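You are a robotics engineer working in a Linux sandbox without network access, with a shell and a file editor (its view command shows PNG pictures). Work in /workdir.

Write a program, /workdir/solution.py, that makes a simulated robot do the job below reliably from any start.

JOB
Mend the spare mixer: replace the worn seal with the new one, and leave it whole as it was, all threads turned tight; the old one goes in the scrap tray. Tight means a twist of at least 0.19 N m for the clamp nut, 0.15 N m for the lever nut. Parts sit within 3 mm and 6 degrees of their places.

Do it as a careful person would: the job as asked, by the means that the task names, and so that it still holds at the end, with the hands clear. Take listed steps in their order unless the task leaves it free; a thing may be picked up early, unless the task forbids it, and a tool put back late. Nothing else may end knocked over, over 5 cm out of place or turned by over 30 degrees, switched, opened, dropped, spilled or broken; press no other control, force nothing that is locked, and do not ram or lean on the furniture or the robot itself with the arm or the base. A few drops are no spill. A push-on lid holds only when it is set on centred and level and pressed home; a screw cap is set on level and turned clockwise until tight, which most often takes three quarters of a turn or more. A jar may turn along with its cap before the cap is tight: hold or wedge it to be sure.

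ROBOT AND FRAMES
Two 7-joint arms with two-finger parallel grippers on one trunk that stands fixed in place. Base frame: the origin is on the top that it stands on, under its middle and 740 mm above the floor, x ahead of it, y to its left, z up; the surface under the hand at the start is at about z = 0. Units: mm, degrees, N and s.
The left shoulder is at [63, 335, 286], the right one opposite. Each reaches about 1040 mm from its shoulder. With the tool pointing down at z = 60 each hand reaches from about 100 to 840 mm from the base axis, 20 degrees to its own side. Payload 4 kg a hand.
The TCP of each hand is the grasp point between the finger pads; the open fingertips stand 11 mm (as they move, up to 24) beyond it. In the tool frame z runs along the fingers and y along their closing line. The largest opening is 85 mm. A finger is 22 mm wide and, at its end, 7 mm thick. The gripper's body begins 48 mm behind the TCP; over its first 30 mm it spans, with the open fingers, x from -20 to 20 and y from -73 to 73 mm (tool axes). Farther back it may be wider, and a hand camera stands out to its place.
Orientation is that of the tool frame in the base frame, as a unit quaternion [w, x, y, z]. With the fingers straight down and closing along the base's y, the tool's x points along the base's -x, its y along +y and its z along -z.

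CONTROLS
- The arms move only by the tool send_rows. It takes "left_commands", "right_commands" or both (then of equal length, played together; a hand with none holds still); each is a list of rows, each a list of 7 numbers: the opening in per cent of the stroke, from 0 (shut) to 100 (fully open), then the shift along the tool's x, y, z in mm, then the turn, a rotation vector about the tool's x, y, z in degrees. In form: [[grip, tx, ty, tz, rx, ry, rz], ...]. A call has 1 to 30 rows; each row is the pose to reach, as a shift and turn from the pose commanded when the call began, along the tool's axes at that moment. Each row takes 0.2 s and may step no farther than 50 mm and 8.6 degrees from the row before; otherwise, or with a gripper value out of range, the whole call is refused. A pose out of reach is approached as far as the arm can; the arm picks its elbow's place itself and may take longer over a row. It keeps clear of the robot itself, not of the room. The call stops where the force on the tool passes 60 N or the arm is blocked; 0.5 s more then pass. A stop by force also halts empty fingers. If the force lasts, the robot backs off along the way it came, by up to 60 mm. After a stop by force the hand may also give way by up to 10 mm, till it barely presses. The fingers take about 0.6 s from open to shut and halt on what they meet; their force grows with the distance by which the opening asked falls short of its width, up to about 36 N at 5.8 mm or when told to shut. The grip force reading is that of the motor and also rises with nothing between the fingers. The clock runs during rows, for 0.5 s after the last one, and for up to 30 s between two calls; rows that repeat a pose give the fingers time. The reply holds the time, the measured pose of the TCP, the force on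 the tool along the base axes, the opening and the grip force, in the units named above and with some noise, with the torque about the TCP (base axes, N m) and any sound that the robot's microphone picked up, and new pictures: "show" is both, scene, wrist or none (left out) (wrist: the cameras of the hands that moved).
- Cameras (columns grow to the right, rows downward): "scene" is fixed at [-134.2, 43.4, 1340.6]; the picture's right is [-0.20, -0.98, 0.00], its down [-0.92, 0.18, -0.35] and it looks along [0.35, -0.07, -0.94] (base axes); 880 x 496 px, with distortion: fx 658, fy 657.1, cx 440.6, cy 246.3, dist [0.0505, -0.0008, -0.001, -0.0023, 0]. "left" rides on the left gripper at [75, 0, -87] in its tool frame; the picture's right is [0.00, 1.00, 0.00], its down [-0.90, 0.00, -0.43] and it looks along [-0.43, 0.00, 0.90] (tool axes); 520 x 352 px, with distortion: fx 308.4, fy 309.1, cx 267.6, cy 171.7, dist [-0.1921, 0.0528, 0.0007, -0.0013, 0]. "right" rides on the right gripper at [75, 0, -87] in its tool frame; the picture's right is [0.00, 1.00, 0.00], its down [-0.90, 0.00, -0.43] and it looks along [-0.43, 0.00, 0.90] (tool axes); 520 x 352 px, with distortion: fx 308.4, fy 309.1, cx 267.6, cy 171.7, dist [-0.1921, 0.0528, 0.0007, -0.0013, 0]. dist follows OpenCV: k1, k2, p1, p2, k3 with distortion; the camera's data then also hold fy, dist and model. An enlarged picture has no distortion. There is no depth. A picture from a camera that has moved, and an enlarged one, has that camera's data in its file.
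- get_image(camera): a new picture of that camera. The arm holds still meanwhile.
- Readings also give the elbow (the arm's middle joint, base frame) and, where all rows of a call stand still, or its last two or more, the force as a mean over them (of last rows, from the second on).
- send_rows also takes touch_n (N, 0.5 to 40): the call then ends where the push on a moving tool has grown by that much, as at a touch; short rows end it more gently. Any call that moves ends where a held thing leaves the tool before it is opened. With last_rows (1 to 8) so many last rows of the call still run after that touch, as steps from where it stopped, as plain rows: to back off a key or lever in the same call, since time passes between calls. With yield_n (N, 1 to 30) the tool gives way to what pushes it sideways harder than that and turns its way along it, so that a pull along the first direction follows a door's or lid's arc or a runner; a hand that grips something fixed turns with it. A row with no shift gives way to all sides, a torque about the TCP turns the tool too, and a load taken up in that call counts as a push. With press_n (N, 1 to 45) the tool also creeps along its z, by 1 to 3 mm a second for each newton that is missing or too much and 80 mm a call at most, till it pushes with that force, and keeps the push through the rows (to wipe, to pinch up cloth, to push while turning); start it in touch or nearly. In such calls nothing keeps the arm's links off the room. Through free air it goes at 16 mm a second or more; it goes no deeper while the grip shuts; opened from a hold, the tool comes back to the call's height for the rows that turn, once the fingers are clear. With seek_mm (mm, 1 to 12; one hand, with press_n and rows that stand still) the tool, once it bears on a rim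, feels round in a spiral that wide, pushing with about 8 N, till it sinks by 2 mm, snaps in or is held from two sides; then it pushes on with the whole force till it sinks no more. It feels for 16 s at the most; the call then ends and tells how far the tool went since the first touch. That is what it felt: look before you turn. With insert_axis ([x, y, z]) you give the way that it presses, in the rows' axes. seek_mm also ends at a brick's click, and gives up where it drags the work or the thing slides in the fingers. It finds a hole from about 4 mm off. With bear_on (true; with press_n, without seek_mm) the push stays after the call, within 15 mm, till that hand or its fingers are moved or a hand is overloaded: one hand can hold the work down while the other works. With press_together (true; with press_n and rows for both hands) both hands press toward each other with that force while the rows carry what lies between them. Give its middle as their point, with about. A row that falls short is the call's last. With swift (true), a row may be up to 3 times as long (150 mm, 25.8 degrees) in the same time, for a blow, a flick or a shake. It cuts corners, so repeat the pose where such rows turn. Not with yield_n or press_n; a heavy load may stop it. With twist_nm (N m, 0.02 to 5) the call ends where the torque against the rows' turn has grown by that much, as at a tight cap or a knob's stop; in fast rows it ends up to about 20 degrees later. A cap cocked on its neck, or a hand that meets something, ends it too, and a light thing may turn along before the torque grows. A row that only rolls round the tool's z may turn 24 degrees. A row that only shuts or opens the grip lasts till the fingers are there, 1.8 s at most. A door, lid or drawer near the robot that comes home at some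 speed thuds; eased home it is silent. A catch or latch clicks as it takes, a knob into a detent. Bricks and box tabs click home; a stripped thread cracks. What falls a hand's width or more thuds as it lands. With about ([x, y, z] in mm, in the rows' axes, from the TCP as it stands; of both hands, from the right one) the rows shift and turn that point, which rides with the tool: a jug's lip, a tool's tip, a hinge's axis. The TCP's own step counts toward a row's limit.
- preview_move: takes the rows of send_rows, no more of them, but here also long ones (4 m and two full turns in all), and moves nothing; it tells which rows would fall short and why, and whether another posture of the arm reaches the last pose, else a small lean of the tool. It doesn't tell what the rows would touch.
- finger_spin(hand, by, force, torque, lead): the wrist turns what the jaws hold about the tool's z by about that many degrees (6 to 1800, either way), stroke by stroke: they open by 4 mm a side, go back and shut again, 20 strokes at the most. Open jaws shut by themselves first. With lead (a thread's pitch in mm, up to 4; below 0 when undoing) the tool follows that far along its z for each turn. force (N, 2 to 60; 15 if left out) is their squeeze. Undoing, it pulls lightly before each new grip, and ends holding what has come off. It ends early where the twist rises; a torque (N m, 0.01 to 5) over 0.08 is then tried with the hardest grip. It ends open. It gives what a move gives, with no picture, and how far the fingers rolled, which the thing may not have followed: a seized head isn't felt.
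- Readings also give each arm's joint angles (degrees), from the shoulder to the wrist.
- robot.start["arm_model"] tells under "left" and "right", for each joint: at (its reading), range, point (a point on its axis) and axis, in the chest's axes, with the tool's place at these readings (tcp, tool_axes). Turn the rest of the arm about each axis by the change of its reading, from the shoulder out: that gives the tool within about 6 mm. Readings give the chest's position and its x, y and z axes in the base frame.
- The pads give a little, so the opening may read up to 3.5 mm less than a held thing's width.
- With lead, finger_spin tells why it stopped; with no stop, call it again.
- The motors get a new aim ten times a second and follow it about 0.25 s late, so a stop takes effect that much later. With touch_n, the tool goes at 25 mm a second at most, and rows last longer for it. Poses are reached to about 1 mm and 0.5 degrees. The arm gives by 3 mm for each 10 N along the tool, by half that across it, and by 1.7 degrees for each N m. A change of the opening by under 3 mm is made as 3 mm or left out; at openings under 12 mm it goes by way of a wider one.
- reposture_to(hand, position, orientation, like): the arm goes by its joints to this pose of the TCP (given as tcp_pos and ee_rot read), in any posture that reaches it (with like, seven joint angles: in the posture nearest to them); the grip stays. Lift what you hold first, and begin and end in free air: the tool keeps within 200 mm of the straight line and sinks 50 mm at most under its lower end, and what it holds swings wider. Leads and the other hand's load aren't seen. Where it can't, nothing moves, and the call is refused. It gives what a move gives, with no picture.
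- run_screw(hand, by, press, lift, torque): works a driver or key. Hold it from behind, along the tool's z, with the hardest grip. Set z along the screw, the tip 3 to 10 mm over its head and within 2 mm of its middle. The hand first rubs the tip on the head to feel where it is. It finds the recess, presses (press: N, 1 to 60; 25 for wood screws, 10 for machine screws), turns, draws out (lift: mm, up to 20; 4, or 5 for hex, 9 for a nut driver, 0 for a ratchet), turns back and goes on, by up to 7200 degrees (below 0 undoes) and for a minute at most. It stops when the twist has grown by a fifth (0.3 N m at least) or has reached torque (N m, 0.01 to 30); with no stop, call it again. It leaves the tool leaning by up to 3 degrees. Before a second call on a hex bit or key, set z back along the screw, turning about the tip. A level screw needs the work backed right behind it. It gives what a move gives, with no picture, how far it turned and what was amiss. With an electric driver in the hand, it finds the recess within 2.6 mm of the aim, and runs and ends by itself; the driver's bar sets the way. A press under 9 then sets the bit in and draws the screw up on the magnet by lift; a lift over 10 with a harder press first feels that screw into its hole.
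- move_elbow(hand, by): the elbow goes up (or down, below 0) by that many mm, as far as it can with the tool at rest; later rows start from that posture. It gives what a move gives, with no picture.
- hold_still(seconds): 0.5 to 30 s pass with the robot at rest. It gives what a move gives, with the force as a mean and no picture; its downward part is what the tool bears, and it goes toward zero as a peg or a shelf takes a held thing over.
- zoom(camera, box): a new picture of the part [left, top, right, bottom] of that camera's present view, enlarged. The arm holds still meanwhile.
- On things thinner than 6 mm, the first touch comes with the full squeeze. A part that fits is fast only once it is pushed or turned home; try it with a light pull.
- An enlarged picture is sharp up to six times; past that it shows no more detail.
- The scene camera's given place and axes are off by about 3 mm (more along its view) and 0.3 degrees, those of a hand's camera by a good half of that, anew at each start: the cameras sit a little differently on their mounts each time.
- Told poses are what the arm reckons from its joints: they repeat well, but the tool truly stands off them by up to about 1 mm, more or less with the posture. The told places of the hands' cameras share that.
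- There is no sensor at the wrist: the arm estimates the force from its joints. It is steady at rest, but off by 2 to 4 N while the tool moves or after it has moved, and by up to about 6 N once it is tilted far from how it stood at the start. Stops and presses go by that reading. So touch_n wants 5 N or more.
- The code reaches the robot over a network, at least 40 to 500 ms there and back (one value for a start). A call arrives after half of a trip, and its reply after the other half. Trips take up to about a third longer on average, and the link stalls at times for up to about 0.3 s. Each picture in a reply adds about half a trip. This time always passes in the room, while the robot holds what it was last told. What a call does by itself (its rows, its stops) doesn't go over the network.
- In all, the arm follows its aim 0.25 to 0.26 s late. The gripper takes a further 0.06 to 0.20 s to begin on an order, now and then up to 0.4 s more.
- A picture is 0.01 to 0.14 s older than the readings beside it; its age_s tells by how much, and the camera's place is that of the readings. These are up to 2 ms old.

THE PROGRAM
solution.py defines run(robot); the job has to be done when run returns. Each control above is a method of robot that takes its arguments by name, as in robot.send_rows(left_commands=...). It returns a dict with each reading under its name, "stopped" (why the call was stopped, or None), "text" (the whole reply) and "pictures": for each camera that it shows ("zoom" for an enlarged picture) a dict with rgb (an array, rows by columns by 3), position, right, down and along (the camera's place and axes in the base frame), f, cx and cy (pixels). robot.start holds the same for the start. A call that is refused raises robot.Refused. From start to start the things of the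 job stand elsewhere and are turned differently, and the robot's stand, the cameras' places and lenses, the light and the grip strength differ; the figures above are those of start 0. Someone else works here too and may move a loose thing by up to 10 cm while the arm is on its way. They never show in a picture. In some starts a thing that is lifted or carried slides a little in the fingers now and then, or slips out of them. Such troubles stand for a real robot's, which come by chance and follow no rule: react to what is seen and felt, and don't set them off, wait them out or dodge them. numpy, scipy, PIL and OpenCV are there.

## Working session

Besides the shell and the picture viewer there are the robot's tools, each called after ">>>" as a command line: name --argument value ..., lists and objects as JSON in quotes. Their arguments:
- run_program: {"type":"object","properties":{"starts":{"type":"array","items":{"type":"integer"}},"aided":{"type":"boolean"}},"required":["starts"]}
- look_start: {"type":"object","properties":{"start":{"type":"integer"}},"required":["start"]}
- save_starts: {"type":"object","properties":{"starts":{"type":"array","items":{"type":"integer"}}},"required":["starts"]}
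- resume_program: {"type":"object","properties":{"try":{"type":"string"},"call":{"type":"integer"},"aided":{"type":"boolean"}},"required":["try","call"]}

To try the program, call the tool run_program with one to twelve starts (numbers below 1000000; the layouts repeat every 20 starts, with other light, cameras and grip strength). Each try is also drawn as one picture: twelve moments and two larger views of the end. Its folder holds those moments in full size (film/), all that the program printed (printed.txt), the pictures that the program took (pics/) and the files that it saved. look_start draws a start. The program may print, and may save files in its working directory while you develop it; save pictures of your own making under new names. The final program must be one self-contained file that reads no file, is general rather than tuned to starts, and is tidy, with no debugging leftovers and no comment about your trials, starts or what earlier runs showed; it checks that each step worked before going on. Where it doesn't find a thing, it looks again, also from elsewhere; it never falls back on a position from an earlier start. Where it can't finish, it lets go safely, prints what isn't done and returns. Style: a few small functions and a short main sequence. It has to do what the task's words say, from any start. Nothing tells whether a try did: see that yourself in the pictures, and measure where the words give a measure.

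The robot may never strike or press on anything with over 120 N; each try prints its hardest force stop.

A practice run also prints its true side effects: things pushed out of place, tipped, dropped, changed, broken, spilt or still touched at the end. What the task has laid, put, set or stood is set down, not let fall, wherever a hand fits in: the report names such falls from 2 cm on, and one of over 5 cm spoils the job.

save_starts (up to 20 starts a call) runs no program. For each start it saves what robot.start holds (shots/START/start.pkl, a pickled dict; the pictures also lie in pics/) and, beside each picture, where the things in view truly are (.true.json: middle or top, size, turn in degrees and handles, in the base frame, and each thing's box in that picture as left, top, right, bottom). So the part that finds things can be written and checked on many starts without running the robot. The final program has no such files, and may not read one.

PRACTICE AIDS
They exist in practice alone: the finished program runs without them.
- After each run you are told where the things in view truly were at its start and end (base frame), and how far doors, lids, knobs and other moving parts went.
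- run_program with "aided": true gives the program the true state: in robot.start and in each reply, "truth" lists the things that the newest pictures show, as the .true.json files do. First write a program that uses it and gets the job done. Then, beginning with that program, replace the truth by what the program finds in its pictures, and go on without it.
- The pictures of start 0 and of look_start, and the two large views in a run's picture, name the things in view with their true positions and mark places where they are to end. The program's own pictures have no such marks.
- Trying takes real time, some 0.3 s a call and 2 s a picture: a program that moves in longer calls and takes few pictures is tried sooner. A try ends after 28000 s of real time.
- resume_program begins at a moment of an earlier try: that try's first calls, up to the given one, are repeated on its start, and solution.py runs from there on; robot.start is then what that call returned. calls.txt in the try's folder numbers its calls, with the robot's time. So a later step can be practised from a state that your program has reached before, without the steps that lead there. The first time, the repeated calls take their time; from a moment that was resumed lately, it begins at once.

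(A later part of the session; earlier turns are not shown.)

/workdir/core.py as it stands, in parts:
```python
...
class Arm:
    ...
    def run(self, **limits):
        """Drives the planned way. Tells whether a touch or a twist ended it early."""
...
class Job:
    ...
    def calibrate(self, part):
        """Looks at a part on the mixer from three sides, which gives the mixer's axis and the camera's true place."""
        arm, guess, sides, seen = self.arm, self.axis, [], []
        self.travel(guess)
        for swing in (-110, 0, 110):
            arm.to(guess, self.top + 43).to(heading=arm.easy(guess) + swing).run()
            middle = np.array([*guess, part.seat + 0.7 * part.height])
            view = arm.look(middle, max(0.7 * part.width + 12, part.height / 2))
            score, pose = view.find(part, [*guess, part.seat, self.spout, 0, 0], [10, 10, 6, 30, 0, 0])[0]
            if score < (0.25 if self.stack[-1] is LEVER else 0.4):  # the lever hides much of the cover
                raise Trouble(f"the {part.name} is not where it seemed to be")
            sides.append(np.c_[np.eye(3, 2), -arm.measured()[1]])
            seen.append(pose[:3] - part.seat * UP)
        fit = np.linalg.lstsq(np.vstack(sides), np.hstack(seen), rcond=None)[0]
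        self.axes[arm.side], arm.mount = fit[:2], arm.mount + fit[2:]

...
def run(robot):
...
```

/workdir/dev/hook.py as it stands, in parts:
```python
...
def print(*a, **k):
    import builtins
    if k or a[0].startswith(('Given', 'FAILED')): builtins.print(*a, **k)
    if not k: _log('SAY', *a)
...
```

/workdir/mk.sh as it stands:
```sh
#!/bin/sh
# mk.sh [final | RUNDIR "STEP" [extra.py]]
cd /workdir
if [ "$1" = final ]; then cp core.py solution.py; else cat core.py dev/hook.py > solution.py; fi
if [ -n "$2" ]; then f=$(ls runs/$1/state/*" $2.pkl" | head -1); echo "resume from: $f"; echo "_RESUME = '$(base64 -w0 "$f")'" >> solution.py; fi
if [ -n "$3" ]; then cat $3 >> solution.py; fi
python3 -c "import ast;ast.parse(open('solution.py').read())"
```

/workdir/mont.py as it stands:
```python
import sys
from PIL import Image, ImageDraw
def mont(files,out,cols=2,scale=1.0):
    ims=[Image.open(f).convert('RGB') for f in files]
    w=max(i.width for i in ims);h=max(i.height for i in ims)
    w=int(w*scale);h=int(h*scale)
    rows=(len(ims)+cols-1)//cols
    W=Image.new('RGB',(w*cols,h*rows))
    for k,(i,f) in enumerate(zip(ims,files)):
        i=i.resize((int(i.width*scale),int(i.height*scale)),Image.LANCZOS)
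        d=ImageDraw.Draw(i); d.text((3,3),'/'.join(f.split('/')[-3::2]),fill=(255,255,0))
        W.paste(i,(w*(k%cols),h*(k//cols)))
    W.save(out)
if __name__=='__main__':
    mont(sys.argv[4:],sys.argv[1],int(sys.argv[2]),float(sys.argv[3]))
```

```bash
cd /workdir && sed -i 's/if score < (0.25 if self.stack\[-1\] is LEVER/if score < (0.2 if self.stack[-1] is LEVER/' core.py && diff dev/core_044.py core.py; cp core.py dev/core_047.py; ./mk.sh final; cmp core.py solution.py
```

```text
777c777
<             if score < 0.4:
---
>             if score < (0.2 if self.stack[-1] is LEVER else 0.4):  # the lever hides much of the cover
1229c1229
<         for _ in range(6):
---
>         for _ in range(8):
```

>>> run_program --starts '[390,391,392,393,394,395,396,397,398,399]' --aided false

```text
start 390: the program ran to its end; ended at 1613 s after 611 calls; force stops 0; side effects: none; picture: runs/047_start390/film.png
truly, at the start (base frame, mm): new seal middle [253.0, -171.0, 22.0], turned -67.0 degrees; mixer lever middle [346.0, -220.0, 162.0], turned -90.0 degrees; chrome cover middle [379.0, -220.0, 111.0], turned -90.0 degrees; lever nut middle [379.0, -220.0, 174.0], turned -90.0 degrees; scrap tray top [449.0, -43.0, 4.0], turned -102.0 degrees; glass lid middle [319.0, -395.0, 7.0], turned -90.0 degrees; cherry jar middle [299.0, -485.0, 35.0], turned -90.0 degrees; yellow plum jar middle [389.0, -480.0, 35.0], turned -90.0 degrees; glass lid middle [409.0, -390.0, 7.0], turned -90.0 degrees
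truly, at the end (base frame, mm): mixer lever middle [347.0, -221.0, 162.0], turned -90.0 degrees; chrome cover middle [379.0, -220.0, 111.0], turned -90.0 degrees; lever nut middle [379.0, -220.0, 174.0], turned -156.0 degrees; worn seal middle [450.0, -42.0, 8.0], turned -40.0 degrees; scrap tray top [449.0, -43.0, 4.0], turned -102.0 degrees; seal stand middle [252.0, -171.0, 9.0], turned 113.0 degrees; spare mixer leaflet middle [641.0, -236.0, 133.0], turned -93.0 degrees; cherry jar middle [294.0, -575.0, 35.0], turned -90.0 degrees; glass lid middle [409.0, -390.0, 7.0], turned -90.0 degrees; yellow plum jar middle [384.0, -570.0, 35.0], turned -90.0 degrees; glass lid middle [319.0, -395.0, 7.0], turned -90.0 degrees; scrap tray middle [449.0, -43.0, 13.0], turned -102.0 degrees; cherry jar middle [299.0, -485.0, 35.0], turned -90.0 degrees; yellow plum jar middle [389.0, -480.0, 35.0], turned -90.0 degrees; preserving rack middle [389.0, -740.0, 15.0], turned -90.0 degrees; glass lid middle [474.0, -575.0, 7.0], turned -90.0 degrees
lever nut: the fingers did not get the lever nut
lever nut: the fingers did not get the lever nut

start 391: the program ran to its end; ended at 894 s after 407 calls; force stops 0; side effects: none; picture: runs/047_start391/film.png
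truly, at the start (base frame, mm): new seal middle [122.0, -59.0, 22.0], turned -87.0 degrees; mixer lever middle [246.0, -120.0, 162.0], turned -90.0 degrees; chrome cover middle [279.0, -120.0, 111.0], turned -90.0 degrees; lever nut middle [279.0, -120.0, 174.0], turned -90.0 degrees; scrap tray top [331.0, 75.0, 4.0], turned -88.0 degrees; spare mixer leaflet middle [533.0, -148.0, 133.0], turned -89.0 degrees; yellow plum jar middle [289.0, -380.0, 35.0], turned -90.0 degrees; scrap tray middle [331.0, 75.0, 13.0], turned -88.0 degrees; cherry jar middle [199.0, -385.0, 35.0], turned -90.0 degrees; yellow plum jar middle [284.0, -470.0, 35.0], turned -90.0 degrees; glass lid middle [309.0, -290.0, 7.0], turned -90.0 degrees; glass lid middle [379.0, -380.0, 7.0], turned -90.0 degrees; glass lid middle [219.0, -295.0, 7.0], turned -90.0 degrees; cherry jar middle [194.0, -475.0, 35.0], turned -90.0 degrees
truly, at the end (base frame, mm): mixer lever middle [245.0, -120.0, 162.0], turned -91.0 degrees; chrome cover middle [279.0, -120.0, 111.0], turned -90.0 degrees; lever nut middle [279.0, -121.0, 174.0], turned 109.0 degrees; worn seal middle [334.0, 74.0, 8.0], turned -23.0 degrees; scrap tray top [331.0, 75.0, 4.0], turned -88.0 degrees; spare mixer leaflet middle [533.0, -148.0, 133.0], turned -89.0 degrees; glass lid middle [309.0, -290.0, 7.0], turned -90.0 degrees; seal stand middle [121.0, -60.0, 9.0], turned 92.0 degrees; glass lid middle [219.0, -295.0, 7.0], turned -90.0 degrees; preserving rack middle [289.0, -640.0, 15.0], turned -90.0 degrees; scrap tray middle [331.0, 75.0, 13.0], turned -88.0 degrees; yellow plum jar middle [284.0, -470.0, 35.0], turned -90.0 degrees; preserving leaflet middle [546.0, -640.0, 133.0], turned -90.0 degrees; yellow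 plum jar middle [289.0, -380.0, 35.0], turned -90.0 degrees; cherry jar middle [194.0, -475.0, 35.0], turned -90.0 degrees; cherry jar middle [199.0, -385.0, 35.0], turned -90.0 degrees

start 392: the program ran to its end; ended at 1393 s after 524 calls; force stops 0; side effects: none; picture: runs/047_start392/film.png
truly, at the start (base frame, mm): new seal middle [217.0, -35.0, 22.0], turned -81.0 degrees; mixer lever middle [346.0, -120.0, 162.0], turned -90.0 degrees; chrome cover middle [379.0, -120.0, 111.0], turned -90.0 degrees; lever nut middle [379.0, -120.0, 174.0], turned -90.0 degrees; scrap tray top [448.0, 118.0, 4.0], turned -68.0 degrees; glass lid middle [319.0, -295.0, 7.0], turned -90.0 degrees; cherry jar middle [299.0, -385.0, 35.0], turned -90.0 degrees; yellow plum jar middle [389.0, -380.0, 35.0], turned -90.0 degrees; glass lid middle [409.0, -290.0, 7.0], turned -90.0 degrees; scrap tray middle [448.0, 118.0, 13.0], turned -68.0 degrees; seal stand middle [217.0, -35.0, 9.0], turned 99.0 degrees; cherry jar middle [294.0, -475.0, 35.0], turned -90.0 degrees
truly, at the end (base frame, mm): mixer cartridge middle [379.0, -120.0, 135.0], turned -90.0 degrees; mixer lever middle [346.0, -119.0, 162.0], turned -90.0 degrees; chrome cover middle [379.0, -120.0, 111.0], turned -90.0 degrees; lever nut middle [379.0, -120.0, 174.0], turned 107.0 degrees; worn seal middle [452.0, 119.0, 8.0], turned -13.0 degrees; scrap tray top [448.0, 118.0, 4.0], turned -68.0 degrees; spare mixer leaflet middle [641.0, -81.0, 133.0], turned -93.0 degrees; glass lid middle [409.0, -290.0, 7.0], turned -90.0 degrees; glass lid middle [319.0, -295.0, 7.0], turned -90.0 degrees; seal stand middle [216.0, -35.0, 9.0], turned 99.0 degrees; cherry jar middle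 [294.0, -475.0, 35.0], turned -90.0 degrees; preserving rack middle [389.0, -640.0, 15.0], turned -90.0 degrees; yellow plum jar middle [384.0, -470.0, 35.0], turned -90.0 degrees; yellow plum jar middle [389.0, -380.0, 35.0], turned -90.0 degrees; cherry jar middle [299.0, -385.0, 35.0], turned -90.0 degrees; scrap tray middle [448.0, 118.0, 13.0], turned -68.0 degrees
lever: it slipped out of the fingers

start 393: the program ran to its end; ended at 898 s after 426 calls; force stops 0; side effects: none; picture: runs/047_start393/film.png
truly, at the start (base frame, mm): new seal middle [235.0, 108.0, 22.0], turned -110.0 degrees; mixer lever middle [246.0, -70.0, 162.0], turned -90.0 degrees; chrome cover middle [279.0, -70.0, 111.0], turned -90.0 degrees; lever nut middle [279.0, -70.0, 174.0], turned -90.0 degrees; scrap tray top [363.0, 102.0, 4.0], turned -84.0 degrees; scrap tray middle [363.0, 102.0, 13.0], turned -84.0 degrees; spare mixer leaflet middle [543.0, -45.0, 133.0], turned -89.0 degrees; glass lid middle [309.0, -240.0, 7.0], turned -90.0 degrees; yellow plum jar middle [289.0, -330.0, 35.0], turned -90.0 degrees; seal stand middle [235.0, 108.0, 9.0], turned 70.0 degrees; glass lid middle [219.0, -245.0, 7.0], turned -90.0 degrees; cherry jar middle [199.0, -335.0, 35.0], turned -90.0 degrees; glass lid middle [379.0, -330.0, 7.0], turned -90.0 degrees
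truly, at the end (base frame, mm): mixer lever middle [246.0, -69.0, 162.0], turned -91.0 degrees; chrome cover middle [279.0, -70.0, 111.0], turned -90.0 degrees; lever nut middle [279.0, -70.0, 174.0], turned -122.0 degrees; worn seal middle [367.0, 102.0, 8.0], turned -23.0 degrees; scrap tray top [364.0, 102.0, 4.0], turned -84.0 degrees; spare mixer leaflet middle [543.0, -45.0, 133.0], turned -89.0 degrees; glass lid middle [309.0, -240.0, 7.0], turned -90.0 degrees; glass lid middle [219.0, -245.0, 7.0], turned -90.0 degrees; seal stand middle [235.0, 108.0, 9.0], turned 70.0 degrees; scrap tray middle [364.0, 102.0, 13.0], turned -84.0 degrees; preserving rack middle [289.0, -590.0, 15.0], turned -90.0 degrees; preserving leaflet middle [546.0, -590.0, 133.0], turned -90.0 degrees; yellow plum jar middle [289.0, -330.0, 35.0], turned -90.0 degrees; cherry jar middle [199.0, -335.0, 35.0], turned -90.0 degrees; yellow plum jar middle [284.0, -420.0, 35.0], turned -90.0 degrees; cherry jar middle [194.0, -425.0, 35.0], turned -90.0 degrees
lever nut: it slipped out of the fingers

start 394: the program ran to its end; ended at 888 s after 404 calls; force stops 0; side effects: none; picture: runs/047_start394/film.png
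truly, at the start (base frame, mm): new seal middle [303.0, 46.0, 22.0], turned -127.0 degrees; mixer lever middle [346.0, -70.0, 162.0], turned -90.0 degrees; chrome cover middle [379.0, -70.0, 111.0], turned -90.0 degrees; lever nut middle [379.0, -70.0, 174.0], turned -90.0 degrees; scrap tray top [461.0, 96.0, 4.0], turned -97.0 degrees; yellow plum jar middle [389.0, -330.0, 35.0], turned -90.0 degrees; glass lid middle [409.0, -240.0, 7.0], turned -90.0 degrees; cherry jar middle [299.0, -335.0, 35.0], turned -90.0 degrees; scrap tray middle [461.0, 96.0, 13.0], turned -97.0 degrees; glass lid middle [319.0, -245.0, 7.0], turned -90.0 degrees; glass lid middle [479.0, -330.0, 7.0], turned -90.0 degrees; yellow plum jar middle [384.0, -420.0, 35.0], turned -90.0 degrees; spare mixer leaflet middle [646.0, -127.0, 133.0], turned -91.0 degrees; cherry jar middle [294.0, -425.0, 35.0], turned -90.0 degrees; seal stand middle [303.0, 46.0, 9.0], turned 53.0 degrees; glass lid middle [474.0, -425.0, 7.0], turned -90.0 degrees
truly, at the end (base frame, mm): mixer lever middle [346.0, -70.0, 162.0], turned -91.0 degrees; chrome cover middle [379.0, -70.0, 111.0], turned -90.0 degrees; lever nut middle [379.0, -70.0, 174.0], turned 113.0 degrees; worn seal middle [465.0, 95.0, 8.0], turned -43.0 degrees; scrap tray top [461.0, 96.0, 4.0], turned -97.0 degrees; seal stand middle [303.0, 46.0, 9.0], turned 53.0 degrees; glass lid middle [409.0, -240.0, 7.0], turned -90.0 degrees; spare mixer leaflet middle [646.0, -127.0, 133.0], turned -91.0 degrees; glass lid middle [319.0, -245.0, 7.0], turned -90.0 degrees; scrap tray middle [461.0, 96.0, 13.0], turned -97.0 degrees; preserving rack middle [389.0, -590.0, 15.0], turned -90.0 degrees; yellow plum jar middle [389.0,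 -330.0, 35.0], turned -90.0 degrees; cherry jar middle [294.0, -425.0, 35.0], turned -90.0 degrees; cherry jar middle [299.0, -335.0, 35.0], turned -90.0 degrees; yellow plum jar middle [384.0, -420.0, 35.0], turned -90.0 degrees; glass lid middle [479.0, -330.0, 7.0], turned -90.0 degrees

start 395: the program ran to its end; ended at 855 s after 399 calls; force stops 0; side effects: none; picture: runs/047_start395/film.png
truly, at the start (base frame, mm): new seal middle [280.0, 62.0, 22.0], turned -126.0 degrees; mixer lever middle [346.0, -120.0, 162.0], turned -90.0 degrees; chrome cover middle [379.0, -120.0, 111.0], turned -90.0 degrees; lever nut middle [379.0, -120.0, 174.0], turned -90.0 degrees; scrap tray top [441.0, 117.0, 4.0], turned -108.0 degrees; scrap tray middle [441.0, 117.0, 13.0], turned -108.0 degrees; seal stand middle [280.0, 62.0, 9.0], turned 54.0 degrees; glass lid middle [319.0, -295.0, 7.0], turned -90.0 degrees; glass lid middle [409.0, -290.0, 7.0], turned -90.0 degrees; spare mixer leaflet middle [639.0, -133.0, 133.0], turned -89.0 degrees; cherry jar middle [299.0, -385.0, 35.0], turned -90.0 degrees; yellow plum jar middle [389.0, -380.0, 35.0], turned -90.0 degrees
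truly, at the end (base frame, mm): mixer cartridge middle [378.0, -120.0, 135.0], turned -90.0 degrees; mixer lever middle [345.0, -120.0, 162.0], turned -91.0 degrees; chrome cover middle [379.0, -120.0, 111.0], turned -89.0 degrees; lever nut middle [378.0, -120.0, 174.0], turned 130.0 degrees; worn seal middle [441.0, 116.0, 8.0], turned -51.0 degrees; scrap tray top [441.0, 117.0, 4.0], turned -108.0 degrees; spare mixer leaflet middle [639.0, -133.0, 133.0], turned -89.0 degrees; glass lid middle [409.0, -290.0, 7.0], turned -90.0 degrees; glass lid middle [319.0, -295.0, 7.0], turned -90.0 degrees; cherry jar middle [294.0, -475.0, 35.0], turned -90.0 degrees; seal stand middle [280.0, 62.0, 9.0], turned 54.0 degrees; preserving rack middle [389.0, -640.0, 15.0], turned -90.0 degrees; yellow plum jar middle [384.0, -470.0, 35.0], turned -90.0 degrees; yellow plum jar middle [389.0, -380.0, 35.0], turned -90.0 degrees; cherry jar middle [299.0, -385.0, 35.0], turned -90.0 degrees; scrap tray middle [441.0, 117.0, 13.0], turned -108.0 degrees

start 396: the program ran to its end; ended at 697 s after 324 calls; force stops 0; side effects: none; picture: runs/047_start396/film.png
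truly, at the start (base frame, mm): new seal middle [243.0, 73.0, 22.0], turned -56.0 degrees; mixer lever middle [346.0, -20.0, 162.0], turned -90.0 degrees; chrome cover middle [379.0, -20.0, 111.0], turned -90.0 degrees; lever nut middle [379.0, -20.0, 174.0], turned -90.0 degrees; scrap tray top [438.0, 215.0, 4.0], turned -73.0 degrees; scrap tray middle [438.0, 215.0, 13.0], turned -73.0 degrees; seal stand middle [243.0, 73.0, 9.0], turned 124.0 degrees; yellow plum jar middle [389.0, -280.0, 35.0], turned -90.0 degrees; cherry jar middle [299.0, -285.0, 35.0], turned -90.0 degrees; glass lid middle [319.0, -195.0, 7.0], turned -90.0 degrees; glass lid middle [409.0, -190.0, 7.0], turned -90.0 degrees; yellow plum jar middle [384.0, -370.0, 35.0], turned -90.0 degrees
truly, at the end (base frame, mm): new seal middle [213.0, 69.0, 12.0], turned -22.0 degrees; mixer cartridge middle [522.0, 411.0, 42.0], turned -29.0 degrees; thrust ring middle [421.0, 411.0, 4.0], turned -20.0 degrees; clamp nut middle [571.0, 301.0, 32.0], turned 30.0 degrees; chrome cover middle [462.0, 82.0, 35.0], turned 24.0 degrees; lever nut middle [351.0, 111.0, 8.0], turned 46.0 degrees; worn seal middle [442.0, 215.0, 8.0], turned -23.0 degrees; seal stand middle [243.0, 71.0, 9.0], turned 122.0 degrees; preserving rack middle [389.0, -540.0, 15.0], turned -90.0 degrees; scrap tray middle [438.0, 215.0, 13.0], turned -73.0 degrees; glass lid middle [319.0, -195.0, 7.0], turned -90.0 degrees; cherry jar middle [294.0, -375.0, 35.0], turned -90.0 degrees; yellow plum jar middle [384.0, -370.0, 35.0], turned -90.0 degrees; glass lid middle [409.0, -190.0, 7.0], turned -90.0 degrees
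lever: it slipped out of the fingers
cover: it slipped out of the fingers
new seal: the new seal is no longer there
new seal: the fingers did not get the new seal
new seal: the fingers did not get the new seal
new seal: the fingers did not get the new seal
new seal: the fingers did not get the new seal
new seal: the fingers did not get the new seal
new seal: the fingers did not get the new seal
new seal: the fingers did not get the new seal
Given up: the new seal could not be handled.
Not done: put_on new seal, put_on cartridge, put_on thrust ring, put_on clamp nut, put_on cover, put_on lever, put_on lever nut, centre lever

start 397: the program ran to its end; ended at 1007 s after 399 calls; force stops 0; side effects: none; picture: runs/047_start397/film.png
truly, at the start (base frame, mm): new seal middle [117.0, 22.0, 22.0], turned -115.0 degrees; mixer lever middle [246.0, -20.0, 162.0], turned -90.0 degrees; chrome cover middle [279.0, -20.0, 111.0], turned -90.0 degrees; lever nut middle [279.0, -20.0, 174.0], turned -90.0 degrees; scrap tray top [349.0, 108.0, 4.0], turned -122.0 degrees; scrap tray middle [349.0, 108.0, 13.0], turned -122.0 degrees; spare mixer leaflet middle [546.0, -20.0, 133.0], turned -90.0 degrees; yellow plum jar middle [289.0, -280.0, 35.0], turned -90.0 degrees; glass lid middle [309.0, -190.0, 7.0], turned -90.0 degrees
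truly, at the end (base frame, mm): mixer lever middle [246.0, -19.0, 162.0], turned -90.0 degrees; chrome cover middle [279.0, -20.0, 111.0], turned -91.0 degrees; lever nut middle [280.0, -19.0, 174.0], turned 126.0 degrees; worn seal middle [353.0, 104.0, 8.0], turned -63.0 degrees; scrap tray top [349.0, 108.0, 4.0], turned -122.0 degrees; scrap tray middle [349.0, 108.0, 13.0], turned -122.0 degrees; spare mixer leaflet middle [546.0, -20.0, 133.0], turned -90.0 degrees; seal stand middle [117.0, 23.0, 9.0], turned 65.0 degrees; glass lid middle [309.0, -190.0, 7.0], turned -90.0 degrees; glass lid middle [219.0, -195.0, 7.0], turned -90.0 degrees; preserving rack middle [289.0, -540.0, 15.0], turned -90.0 degrees; yellow plum jar middle [289.0, -280.0, 35.0], turned -90.0 degrees; preserving leaflet middle [546.0, -540.0, 133.0], turned -90.0 degrees; cherry jar middle [199.0, -285.0, 35.0], turned -90.0 degrees; glass lid middle [379.0, -280.0, 7.0], turned -90.0 degrees; yellow plum jar middle [284.0, -370.0, 35.0], turned -90.0 degrees

start 398: the program ran to its end; ended at 1524 s after 595 calls; force stops 0; side effects: none; picture: runs/047_start398/film.png
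truly, at the start (base frame, mm): new seal middle [126.0, 17.0, 22.0], turned -116.0 degrees; mixer lever middle [246.0, -70.0, 162.0], turned -90.0 degrees; chrome cover middle [279.0, -70.0, 111.0], turned -90.0 degrees; lever nut middle [279.0, -70.0, 174.0], turned -90.0 degrees; scrap tray top [356.0, 73.0, 4.0], turned -106.0 degrees; scrap tray middle [356.0, 73.0, 13.0], turned -106.0 degrees; spare mixer leaflet middle [547.0, -61.0, 133.0], turned -89.0 degrees; yellow plum jar middle [289.0, -330.0, 35.0], turned -90.0 degrees; glass lid middle [309.0, -240.0, 7.0], turned -90.0 degrees; cherry jar middle [199.0, -335.0, 35.0], turned -90.0 degrees; glass lid middle [219.0, -245.0, 7.0], turned -90.0 degrees; seal stand middle [126.0, 17.0, 9.0], turned 64.0 degrees; glass lid middle [379.0, -330.0, 7.0], turned -90.0 degrees; yellow plum jar middle [284.0, -420.0, 35.0], turned -90.0 degrees
truly, at the end (base frame, mm): mixer lever middle [246.0, -70.0, 162.0], turned -90.0 degrees; chrome cover middle [279.0, -70.0, 111.0], turned -95.0 degrees; lever nut middle [279.0, -70.0, 174.0], turned 117.0 degrees; worn seal middle [357.0, 72.0, 8.0], turned -44.0 degrees; scrap tray top [356.0, 73.0, 4.0], turned -106.0 degrees; spare mixer leaflet middle [547.0, -61.0, 133.0], turned -89.0 degrees; scrap tray middle [356.0, 73.0, 13.0], turned -106.0 degrees; glass lid middle [309.0, -240.0, 7.0], turned -90.0 degrees; seal stand middle [125.0, 16.0, 9.0], turned 64.0 degrees; glass lid middle [219.0, -245.0, 7.0], turned -90.0 degrees; preserving rack middle [289.0, -590.0, 15.0], turned -90.0 degrees; preserving leaflet middle [546.0, -590.0, 133.0], turned -90.0 degrees; yellow plum jar middle [289.0, -330.0, 35.0], turned -90.0 degrees; cherry jar middle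 [199.0, -335.0, 35.0], turned -90.0 degrees; yellow plum jar middle [284.0, -420.0, 35.0], turned -90.0 degrees; cherry jar middle [194.0, -425.0, 35.0], turned -90.0 degrees
cartridge: it slipped out of the fingers
cartridge: it slipped out of the fingers
cartridge: the cartridge does not go on

start 399: the program ran to its end; ended at 914 s after 396 calls; force stops 0; side effects: none; picture: runs/047_start399/film.png
truly, at the start (base frame, mm): new seal middle [195.0, -104.0, 22.0], turned -84.0 degrees; mixer lever middle [346.0, -220.0, 162.0], turned -90.0 degrees; chrome cover middle [379.0, -220.0, 111.0], turned -90.0 degrees; lever nut middle [379.0, -220.0, 174.0], turned -90.0 degrees; scrap tray top [473.0, -34.0, 4.0], turned -89.0 degrees; spare mixer leaflet middle [637.0, -172.0, 133.0], turned -90.0 degrees; scrap tray middle [473.0, -34.0, 13.0], turned -89.0 degrees; cherry jar middle [299.0, -485.0, 35.0], turned -90.0 degrees; yellow plum jar middle [389.0, -480.0, 35.0], turned -90.0 degrees; glass lid middle [319.0, -395.0, 7.0], turned -90.0 degrees; yellow plum jar middle [384.0, -570.0, 35.0], turned -90.0 degrees; cherry jar middle [294.0, -575.0, 35.0], turned -90.0 degrees; glass lid middle [409.0, -390.0, 7.0], turned -90.0 degrees
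truly, at the end (base frame, mm): mixer cartridge middle [379.0, -219.0, 135.0], turned -90.0 degrees; mixer lever middle [347.0, -219.0, 162.0], turned -91.0 degrees; chrome cover middle [379.0, -220.0, 111.0], turned -94.0 degrees; lever nut middle [379.0, -219.0, 174.0], turned 119.0 degrees; worn seal middle [477.0, -34.0, 8.0], turned -29.0 degrees; scrap tray top [473.0, -34.0, 4.0], turned -89.0 degrees; spare mixer leaflet middle [637.0, -172.0, 133.0], turned -90.0 degrees; cherry jar middle [294.0, -575.0, 35.0], turned -90.0 degrees; glass lid middle [409.0, -390.0, 7.0], turned -90.0 degrees; yellow plum jar middle [384.0, -570.0, 35.0], turned -90.0 degrees; glass lid middle [319.0, -395.0, 7.0], turned -90.0 degrees; cherry jar middle [299.0, -485.0, 35.0], turned -90.0 degrees; scrap tray middle [473.0, -34.0, 13.0], turned -89.0 degrees; seal stand middle [195.0, -104.0, 9.0], turned 96.0 degrees; yellow plum jar middle [389.0, -480.0, 35.0], turned -90.0 degrees; preserving rack middle [389.0, -740.0, 15.0], turned -90.0 degrees
```

```bash
cd /workdir; cat > dev/cp.py <<'E'
"""cp.py RUN COLS SCALE FROM TO | N.. : pictures of a clean run by call number"""
import sys,glob,subprocess,os,shutil
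run,cols,scale,*ns=sys.argv[1:]
calls=[l.split() for l in open(f'/workdir/runs/{run}/calls.txt')]
pc=[(int(c[0]),c[1]) for c in calls if c[3] in('zoom','get_image')]
files=[f for f in sorted(glob.glob(f'/workdir/runs/{run}/pics/*.png'),key=lambda f:int(f.split('/')[-1].split('_')[0])) if '/000_' not in f]
assert len(files)==len(pc),(len(files),len(pc))
want=set()
for n in ns:
    a,_,b=n.partition('-'); want|=set(range(int(a),int(b or a)+1))
shutil.rmtree('/tmp/cp',ignore_errors=True); out=[]
for (n,t),f in zip(pc,files):
    if n in want:
        os.makedirs(f'/tmp/cp/{n}@{t}/p'); g=f'/tmp/cp/{n}@{t}/p/'+f.split('/')[-1]; shutil.copy(f,g); out.append(g)
print(len(out)); subprocess.run(['python3','/workdir/mont.py','/tmp/m.png',cols,scale]+out)
E
cat > dev/cs.sh <<'E'
awk '{c=($4=="send_rows")?"r":($4=="zoom"?"Z":($4=="get_image"?"I":($4=="finger_spin"?"SPIN":"P"))); if(c!="r") printf " %s%s@%d ", c,$1,$2; else printf "."}' /workdir/runs/$1/calls.txt; echo
E
sh dev/cs.sh 047_start396
```

```text
 P1@8  P2@16 . I4@17  Z5@19  Z6@21  P7@24 . I9@27  P10@32 . I12@33  P13@36 . I15@37  P16@40 . I18@41 .. Z21@48 . Z23@51 . Z25@53 . Z27@56 .. Z30@59 ........................... Z58@156 ....... Z66@170 ......... Z76@188 . Z78@191 . Z80@193 . Z82@213 . Z84@216 . Z86@219 . P88@254 . I90@255 . Z92@260 . Z94@263 . Z96@266 . I98@299  Z99@301 .. Z102@306 ...... Z109@322 ....... Z117@340 ......... Z127@357 . Z129@360 . Z131@363 .. Z134@376 ....... Z142@392 ....... Z150@407 ..................... Z172@470 ....... Z180@485 ....... Z188@499 ....... Z196@515 ....... Z204@530 ....... Z212@546 ...... I219@556 .. Z222@559 ...... I229@572 . I231@574  Z232@575 . I234@578  Z235@580 .. Z238@584 .. I241@589  Z242@590 .. Z245@594 ....... I253@605  Z254@606 .. Z257@609 ....... I265@620  Z266@621 .. Z269@625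 ....... I277@635  Z278@637 .. Z281@640 ....... I289@650  Z290@652 .. Z293@655 ....... I301@666  Z302@667 .. Z305@671 ....... I313@681  Z314@682 .. Z317@686 .......
```

```bash
cd /workdir && python3 dev/cp.py 047_start396 4 0.72 5 6 76-102 234-269 313-317
```

```text
30
```

View /tmp/m.png

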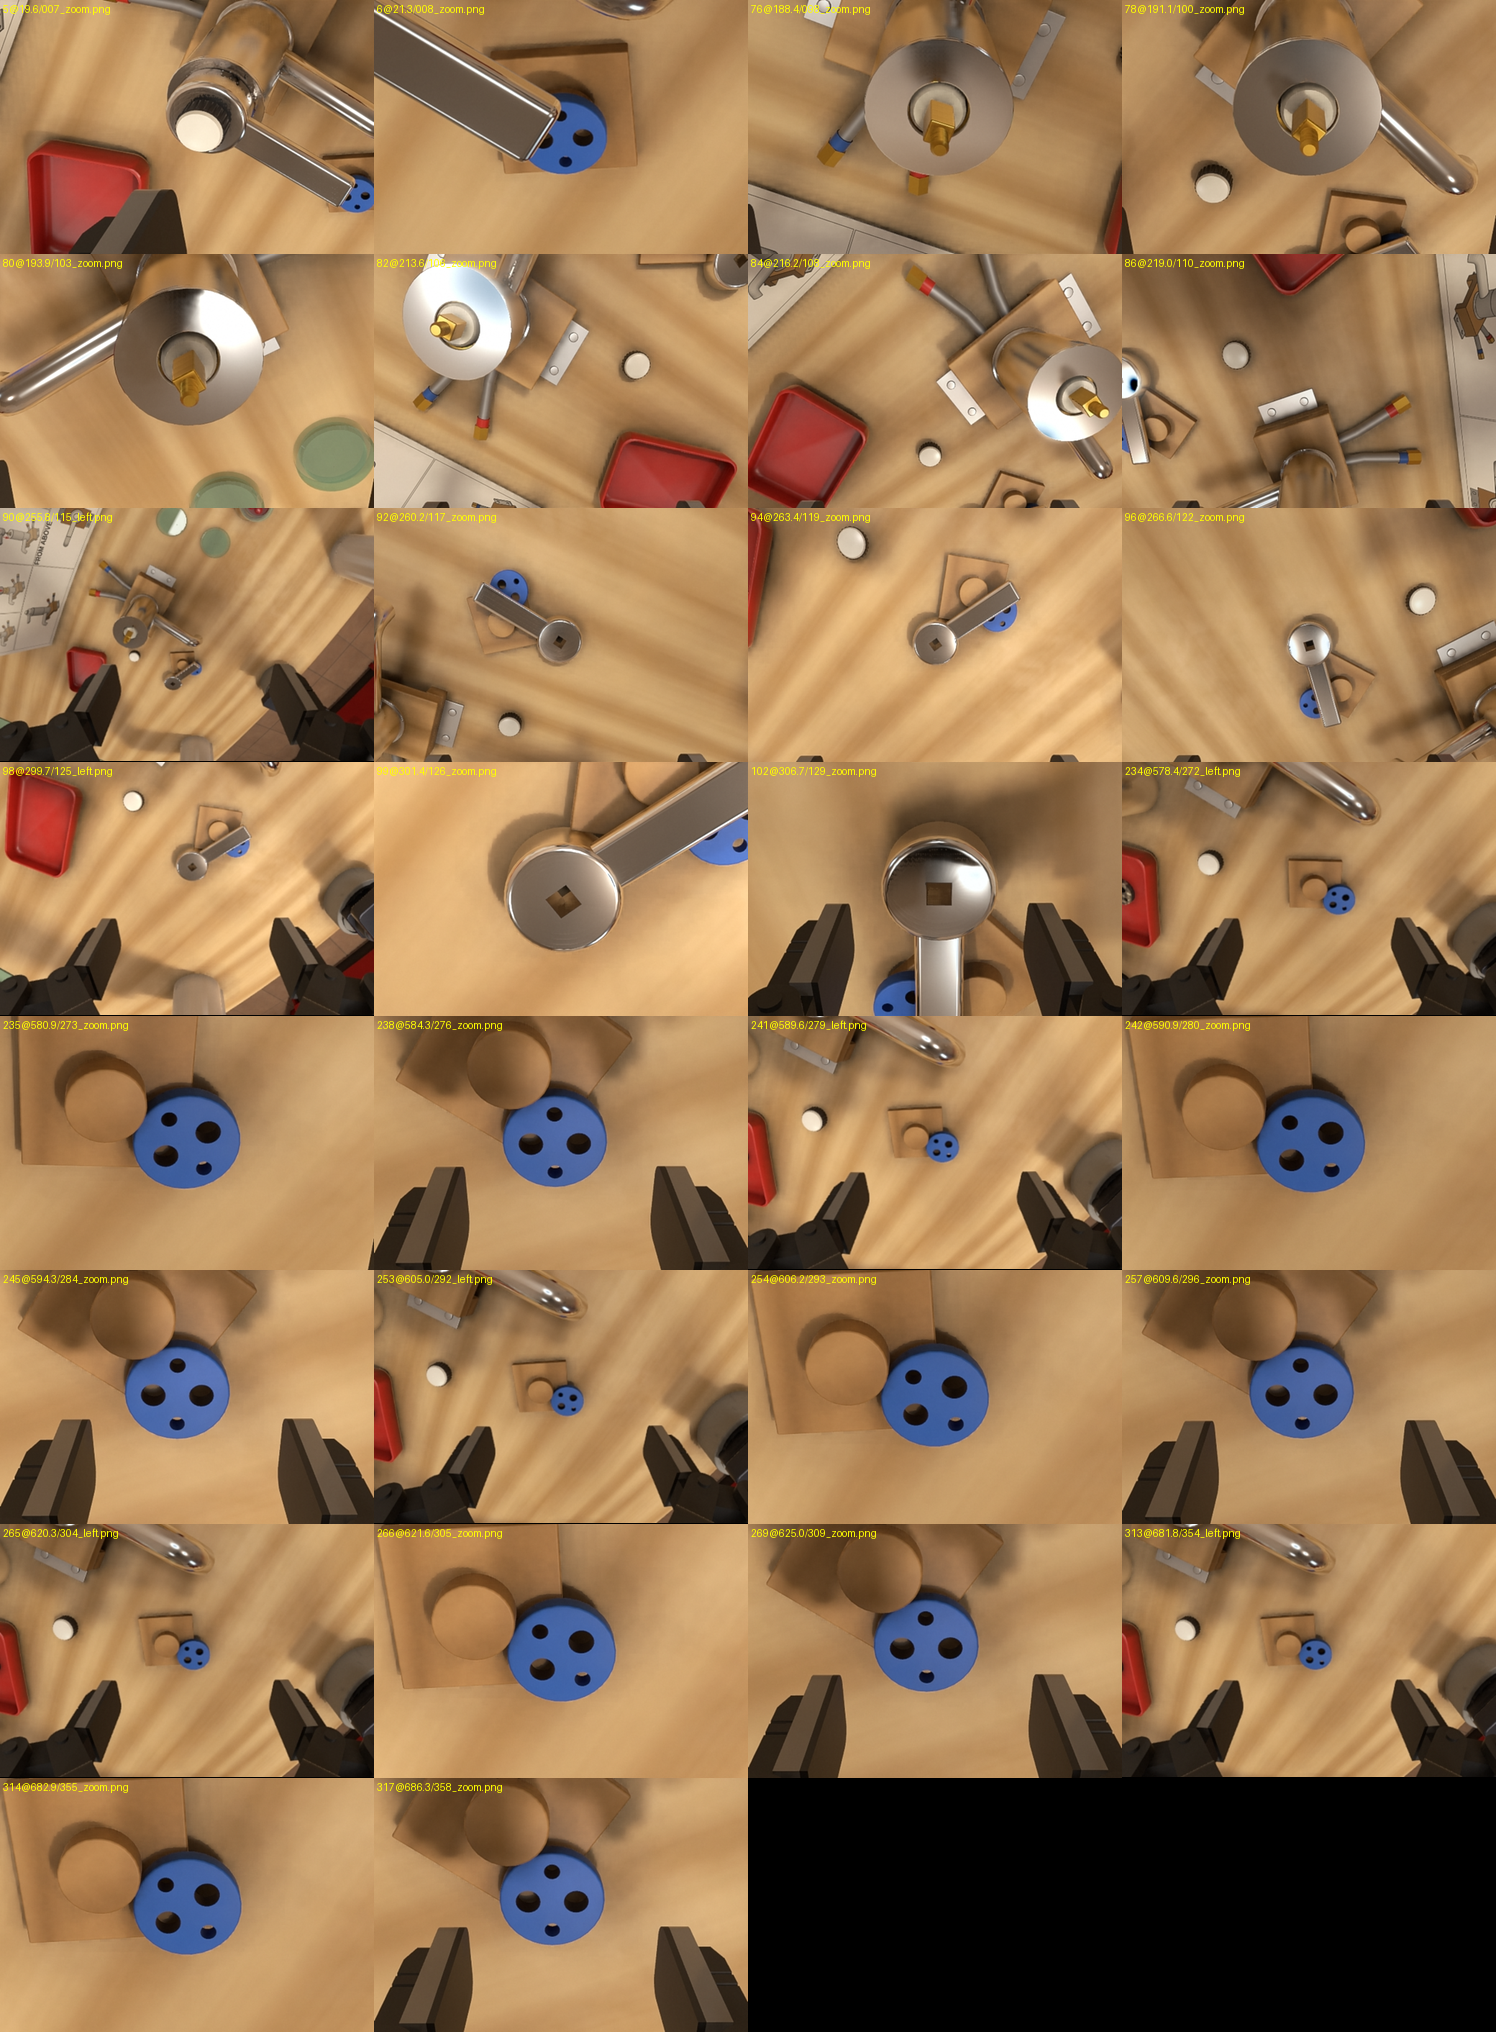

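```bash
cd /workdir && sh dev/cs.sh 047_start390 | fold -w 220; sh dev/cs.sh 047_start398 | fold -w 220;  sh dev/cs.sh 047_start392 | fold -w 220
```

```text
 P1@7  P2@15 . I4@16  Z5@18  Z6@19  Z7@20  Z8@22  P9@27 . I11@30  Z12@32  P13@38 . I15@40  P16@43 . I18@44  P19@47 . I21@49 .. Z24@59 . Z26@62 . Z28@66 . Z30@69 .. Z33@73 ........................... Z61@187 ....... Z69@2
04 ....... Z77@223 ....... Z85@239 ....... Z93@256 ....... Z101@273 ..................... Z123@347 ....... Z131@364 ....... Z139@379 ....... Z147@396 ....... Z155@413 ....... Z163@431 ...... I170@442 .. Z173@446 ...... I
180@461 . I182@463  Z183@465 . I185@469  Z186@471 .. Z189@475 ..... Z195@485 . Z197@488 ... Z201@495 .... Z206@507 . I208@510  Z209@513 .. Z212@517 ..... Z218@529 . Z220@533 ... Z224@539 .... Z229@560 . I231@564  Z232@56
6 .. Z235@570 ..... Z241@581 . Z243@583 ...... Z250@597 . I252@600  Z253@601 .. Z256@605 ..... Z262@619 . Z264@621 .............................. SPIN295@712 . Z297@716 . I299@719  Z300@720 .. Z303@724 ..... Z309@736 . Z
311@738 ......... Z321@760 . I323@764  Z324@766 .. Z327@770 ..... Z333@782 . Z335@784 ...... Z342@797 . I344@799  Z345@801 .. Z348@805 ..... Z354@817 . Z356@819 ... Z360@825 .............. Z375@864 ......................
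... Z401@970 . Z403@973 . Z405@977 . Z407@989 . Z409@993 . Z411@996 . P413@1025 . I415@1026  P416@1032  P417@1035 .. Z420@1040 . Z422@1043 . Z424@1047 . Z426@1054 . Z428@1057 . Z430@1061 . P432@1087  P433@1091 . Z435@109
6 . Z437@1099 . Z439@1103 . Z441@1128 . Z443@1131 . Z445@1135 . P447@1163 . I449@1166  P450@1172  P451@1176 . Z453@1180 . Z455@1183 . Z457@1187 . I459@1201  Z460@1202 ... Z464@1210 ........... P476@1241  P477@1245 . Z479
@1250 . Z481@1253 . Z483@1257 . I485@1271  Z486@1272 .. Z489@1277 .................. Z508@1329 . Z510@1332 . Z512@1335 . I514@1351  Z515@1352 .. Z518@1356 ........................ P543@1424 . Z545@1428 . Z547@1431 . Z549
@1434 . I551@1447  Z552@1449 .. Z555@1452 ..... Z561@1466 . Z563@1468 .......................................... SPIN606@1605 . Z608@1607 . Z610@1609 .
 P1@8  P2@15 . I4@16  Z5@19  P6@24 . I8@27  Z9@29  P10@35 . I12@36  P13@39 . I15@41  P16@44 . I18@45 .. Z21@54 . Z23@57 . Z25@60 . Z27@63 .. Z30@67 ........................... Z58@167 ....... Z66@183 ....... Z74@198 ....
... Z82@216 ....... Z90@231 ....... Z98@247 ..................... Z120@315 ....... Z128@334 ....... Z136@350 ....... Z144@369 ....... Z152@388 ..... Z158@399 . Z160@402 . Z162@405 . I164@439  Z165@442 .. Z168@446 .......
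.... Z180@472 . Z182@475 . Z184@478 . I186@511  Z187@514 .. Z190@519 .................. Z209@565 . Z211@568 . Z213@571 . I215@605  Z216@607 .. Z219@612 ........ Z228@631 . Z230@634 . Z232@637 . I234@671  Z235@674 .. Z238
@680 ........... Z250@705 . Z252@709 . Z254@712 . I256@745  Z257@748 .. Z260@753 ................... Z280@800 . Z282@803 . Z284@807 . I286@840  Z287@843 .. Z290@847 ...... Z297@862 ....... Z305@881 ...... I312@892 .. Z31
5@895 ...... I322@909 . I324@911  Z325@912 . I327@916  Z328@918 ... Z332@925 ..... Z338@934 . Z340@937 ...... Z347@948 . I349@955  Z350@957 .. Z353@962 ..... Z359@976 . Z361@979 ... Z365@985 . Z367@1003 ... Z371@1008 . Z
373@1027 ... Z377@1032 . Z379@1051 ..... Z385@1065 ...... I392@1078  Z393@1081 .. Z396@1084 ..... Z402@1099 . Z404@1102 ...... Z411@1113 . I413@1120  Z414@1121 .. Z417@1126 ...... Z424@1140 . Z426@1141 ...... Z433@1154 .
 I435@1160  Z436@1161 .. Z439@1166 ..... Z445@1179 . Z447@1181 .............................. SPIN478@1266 . Z480@1270 . I482@1272  Z483@1273 .. Z486@1278 ..... Z492@1289 . Z494@1291 ......... Z504@1312 . I506@1316  Z507
@1318 .. Z510@1323 ..... Z516@1335 . Z518@1337 ... Z522@1344 ... Z526@1350 . I528@1354  Z529@1355 .. Z532@1360 ..... Z538@1372 . Z540@1373 .......................................... SPIN583@1504 . Z585@1507 . Z587@1509 .
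..... Z594@1520 .
 P1@8  P2@16 . I4@17  Z5@20  Z6@22  P7@26 . I9@29  P10@35 . I12@36  P13@39 . I15@41  P16@44 . I18@46 .. Z21@54 . Z23@57 . Z25@61 . Z27@64 .. Z30@68 ........................... Z58@174 ....... Z66@190 ......... Z76@211 . 
Z78@214 . Z80@217 . Z82@236 . Z84@239 . Z86@243 . P88@280 . I90@281 . Z92@286 . Z94@289 . Z96@293 . I98@326  Z99@329 .. Z102@335 ............ Z115@369 . Z117@372 . Z119@376 . I121@409  Z122@412 .. Z125@417 ..............
..... Z145@467 . Z147@470 . Z149@473 . P151@511 . I153@513 . Z155@518 . P157@526 . Z159@530 . P161@536 . Z163@542 . P165@581 ..... Z171@598 . Z173@601 . Z175@605 . I177@638  Z178@640 .. Z181@645 ...... Z188@662 ....... Z
196@678 ....... Z204@695 ....... Z212@712 ..................... Z234@776 ....... Z242@792 ....... Z250@808 ....... Z258@825 ....... Z266@841 ....... Z274@858 ...... I281@869 .. Z284@873 ...... I291@888 . I293@891  Z294@8
92 . I296@896  Z297@898 .. Z300@902 ..... Z306@912 . Z308@915 ... Z312@921 .... Z317@936 . I319@939  Z320@941 .. Z323@946 ..... Z329@959 . Z331@962 ...... Z338@974 . I340@978  Z341@980 .. Z344@984 ..... Z350@996 . Z352@9
98 ...... Z359@1011 . I361@1014  Z362@1015 .. Z365@1020 ..... Z371@1032 . Z373@1034 ... Z377@1044 ............................. SPIN407@1138 . Z409@1141 . I411@1144  Z412@1146 .. Z415@1149 ..... Z421@1162 . Z423@1164 ...
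....... Z434@1187 . I436@1190  Z437@1192 .. Z440@1196 ..... Z446@1208 . Z448@1210 ...... Z455@1223 . I457@1225  Z458@1227 .. Z461@1230 ..... Z467@1243 . Z469@1244 .......................................... SPIN512@1374 .
 Z514@1377 . Z516@1379 ...... Z523@1390 .
```

```bash
cd /workdir && python3 dev/cp.py 047_start390 6 0.48 344-563; awk '$1>=354 && $1<=402{printf "%s@%s ",$1,$2}' runs/047_start390/calls.txt
```

```text
53
354@817.3 355@819.0 356@819.3 357@821.5 358@823.4 359@824.9 360@825.2 361@831.8 362@834.4 363@836.1 364@837.1 365@841.9 366@842.9 367@847.5 368@848.9 369@853.4 370@855.0 371@856.2 372@858.8 373@862.2 374@863.6 375@864.0 376@867.3 377@868.3 378@870.0 379@874.9 380@879.8 381@884.7 382@889.6 383@895.4 384@901.2 385@906.3 386@911.3 387@917.1 388@923.0 389@928.8 390@934.6 391@940.4 392@945.5 393@950.5 394@955.6 395@959.8 396@961.0 397@962.0 398@963.3 399@965.5 400@970.1 401@970.5 402@973.4 
```

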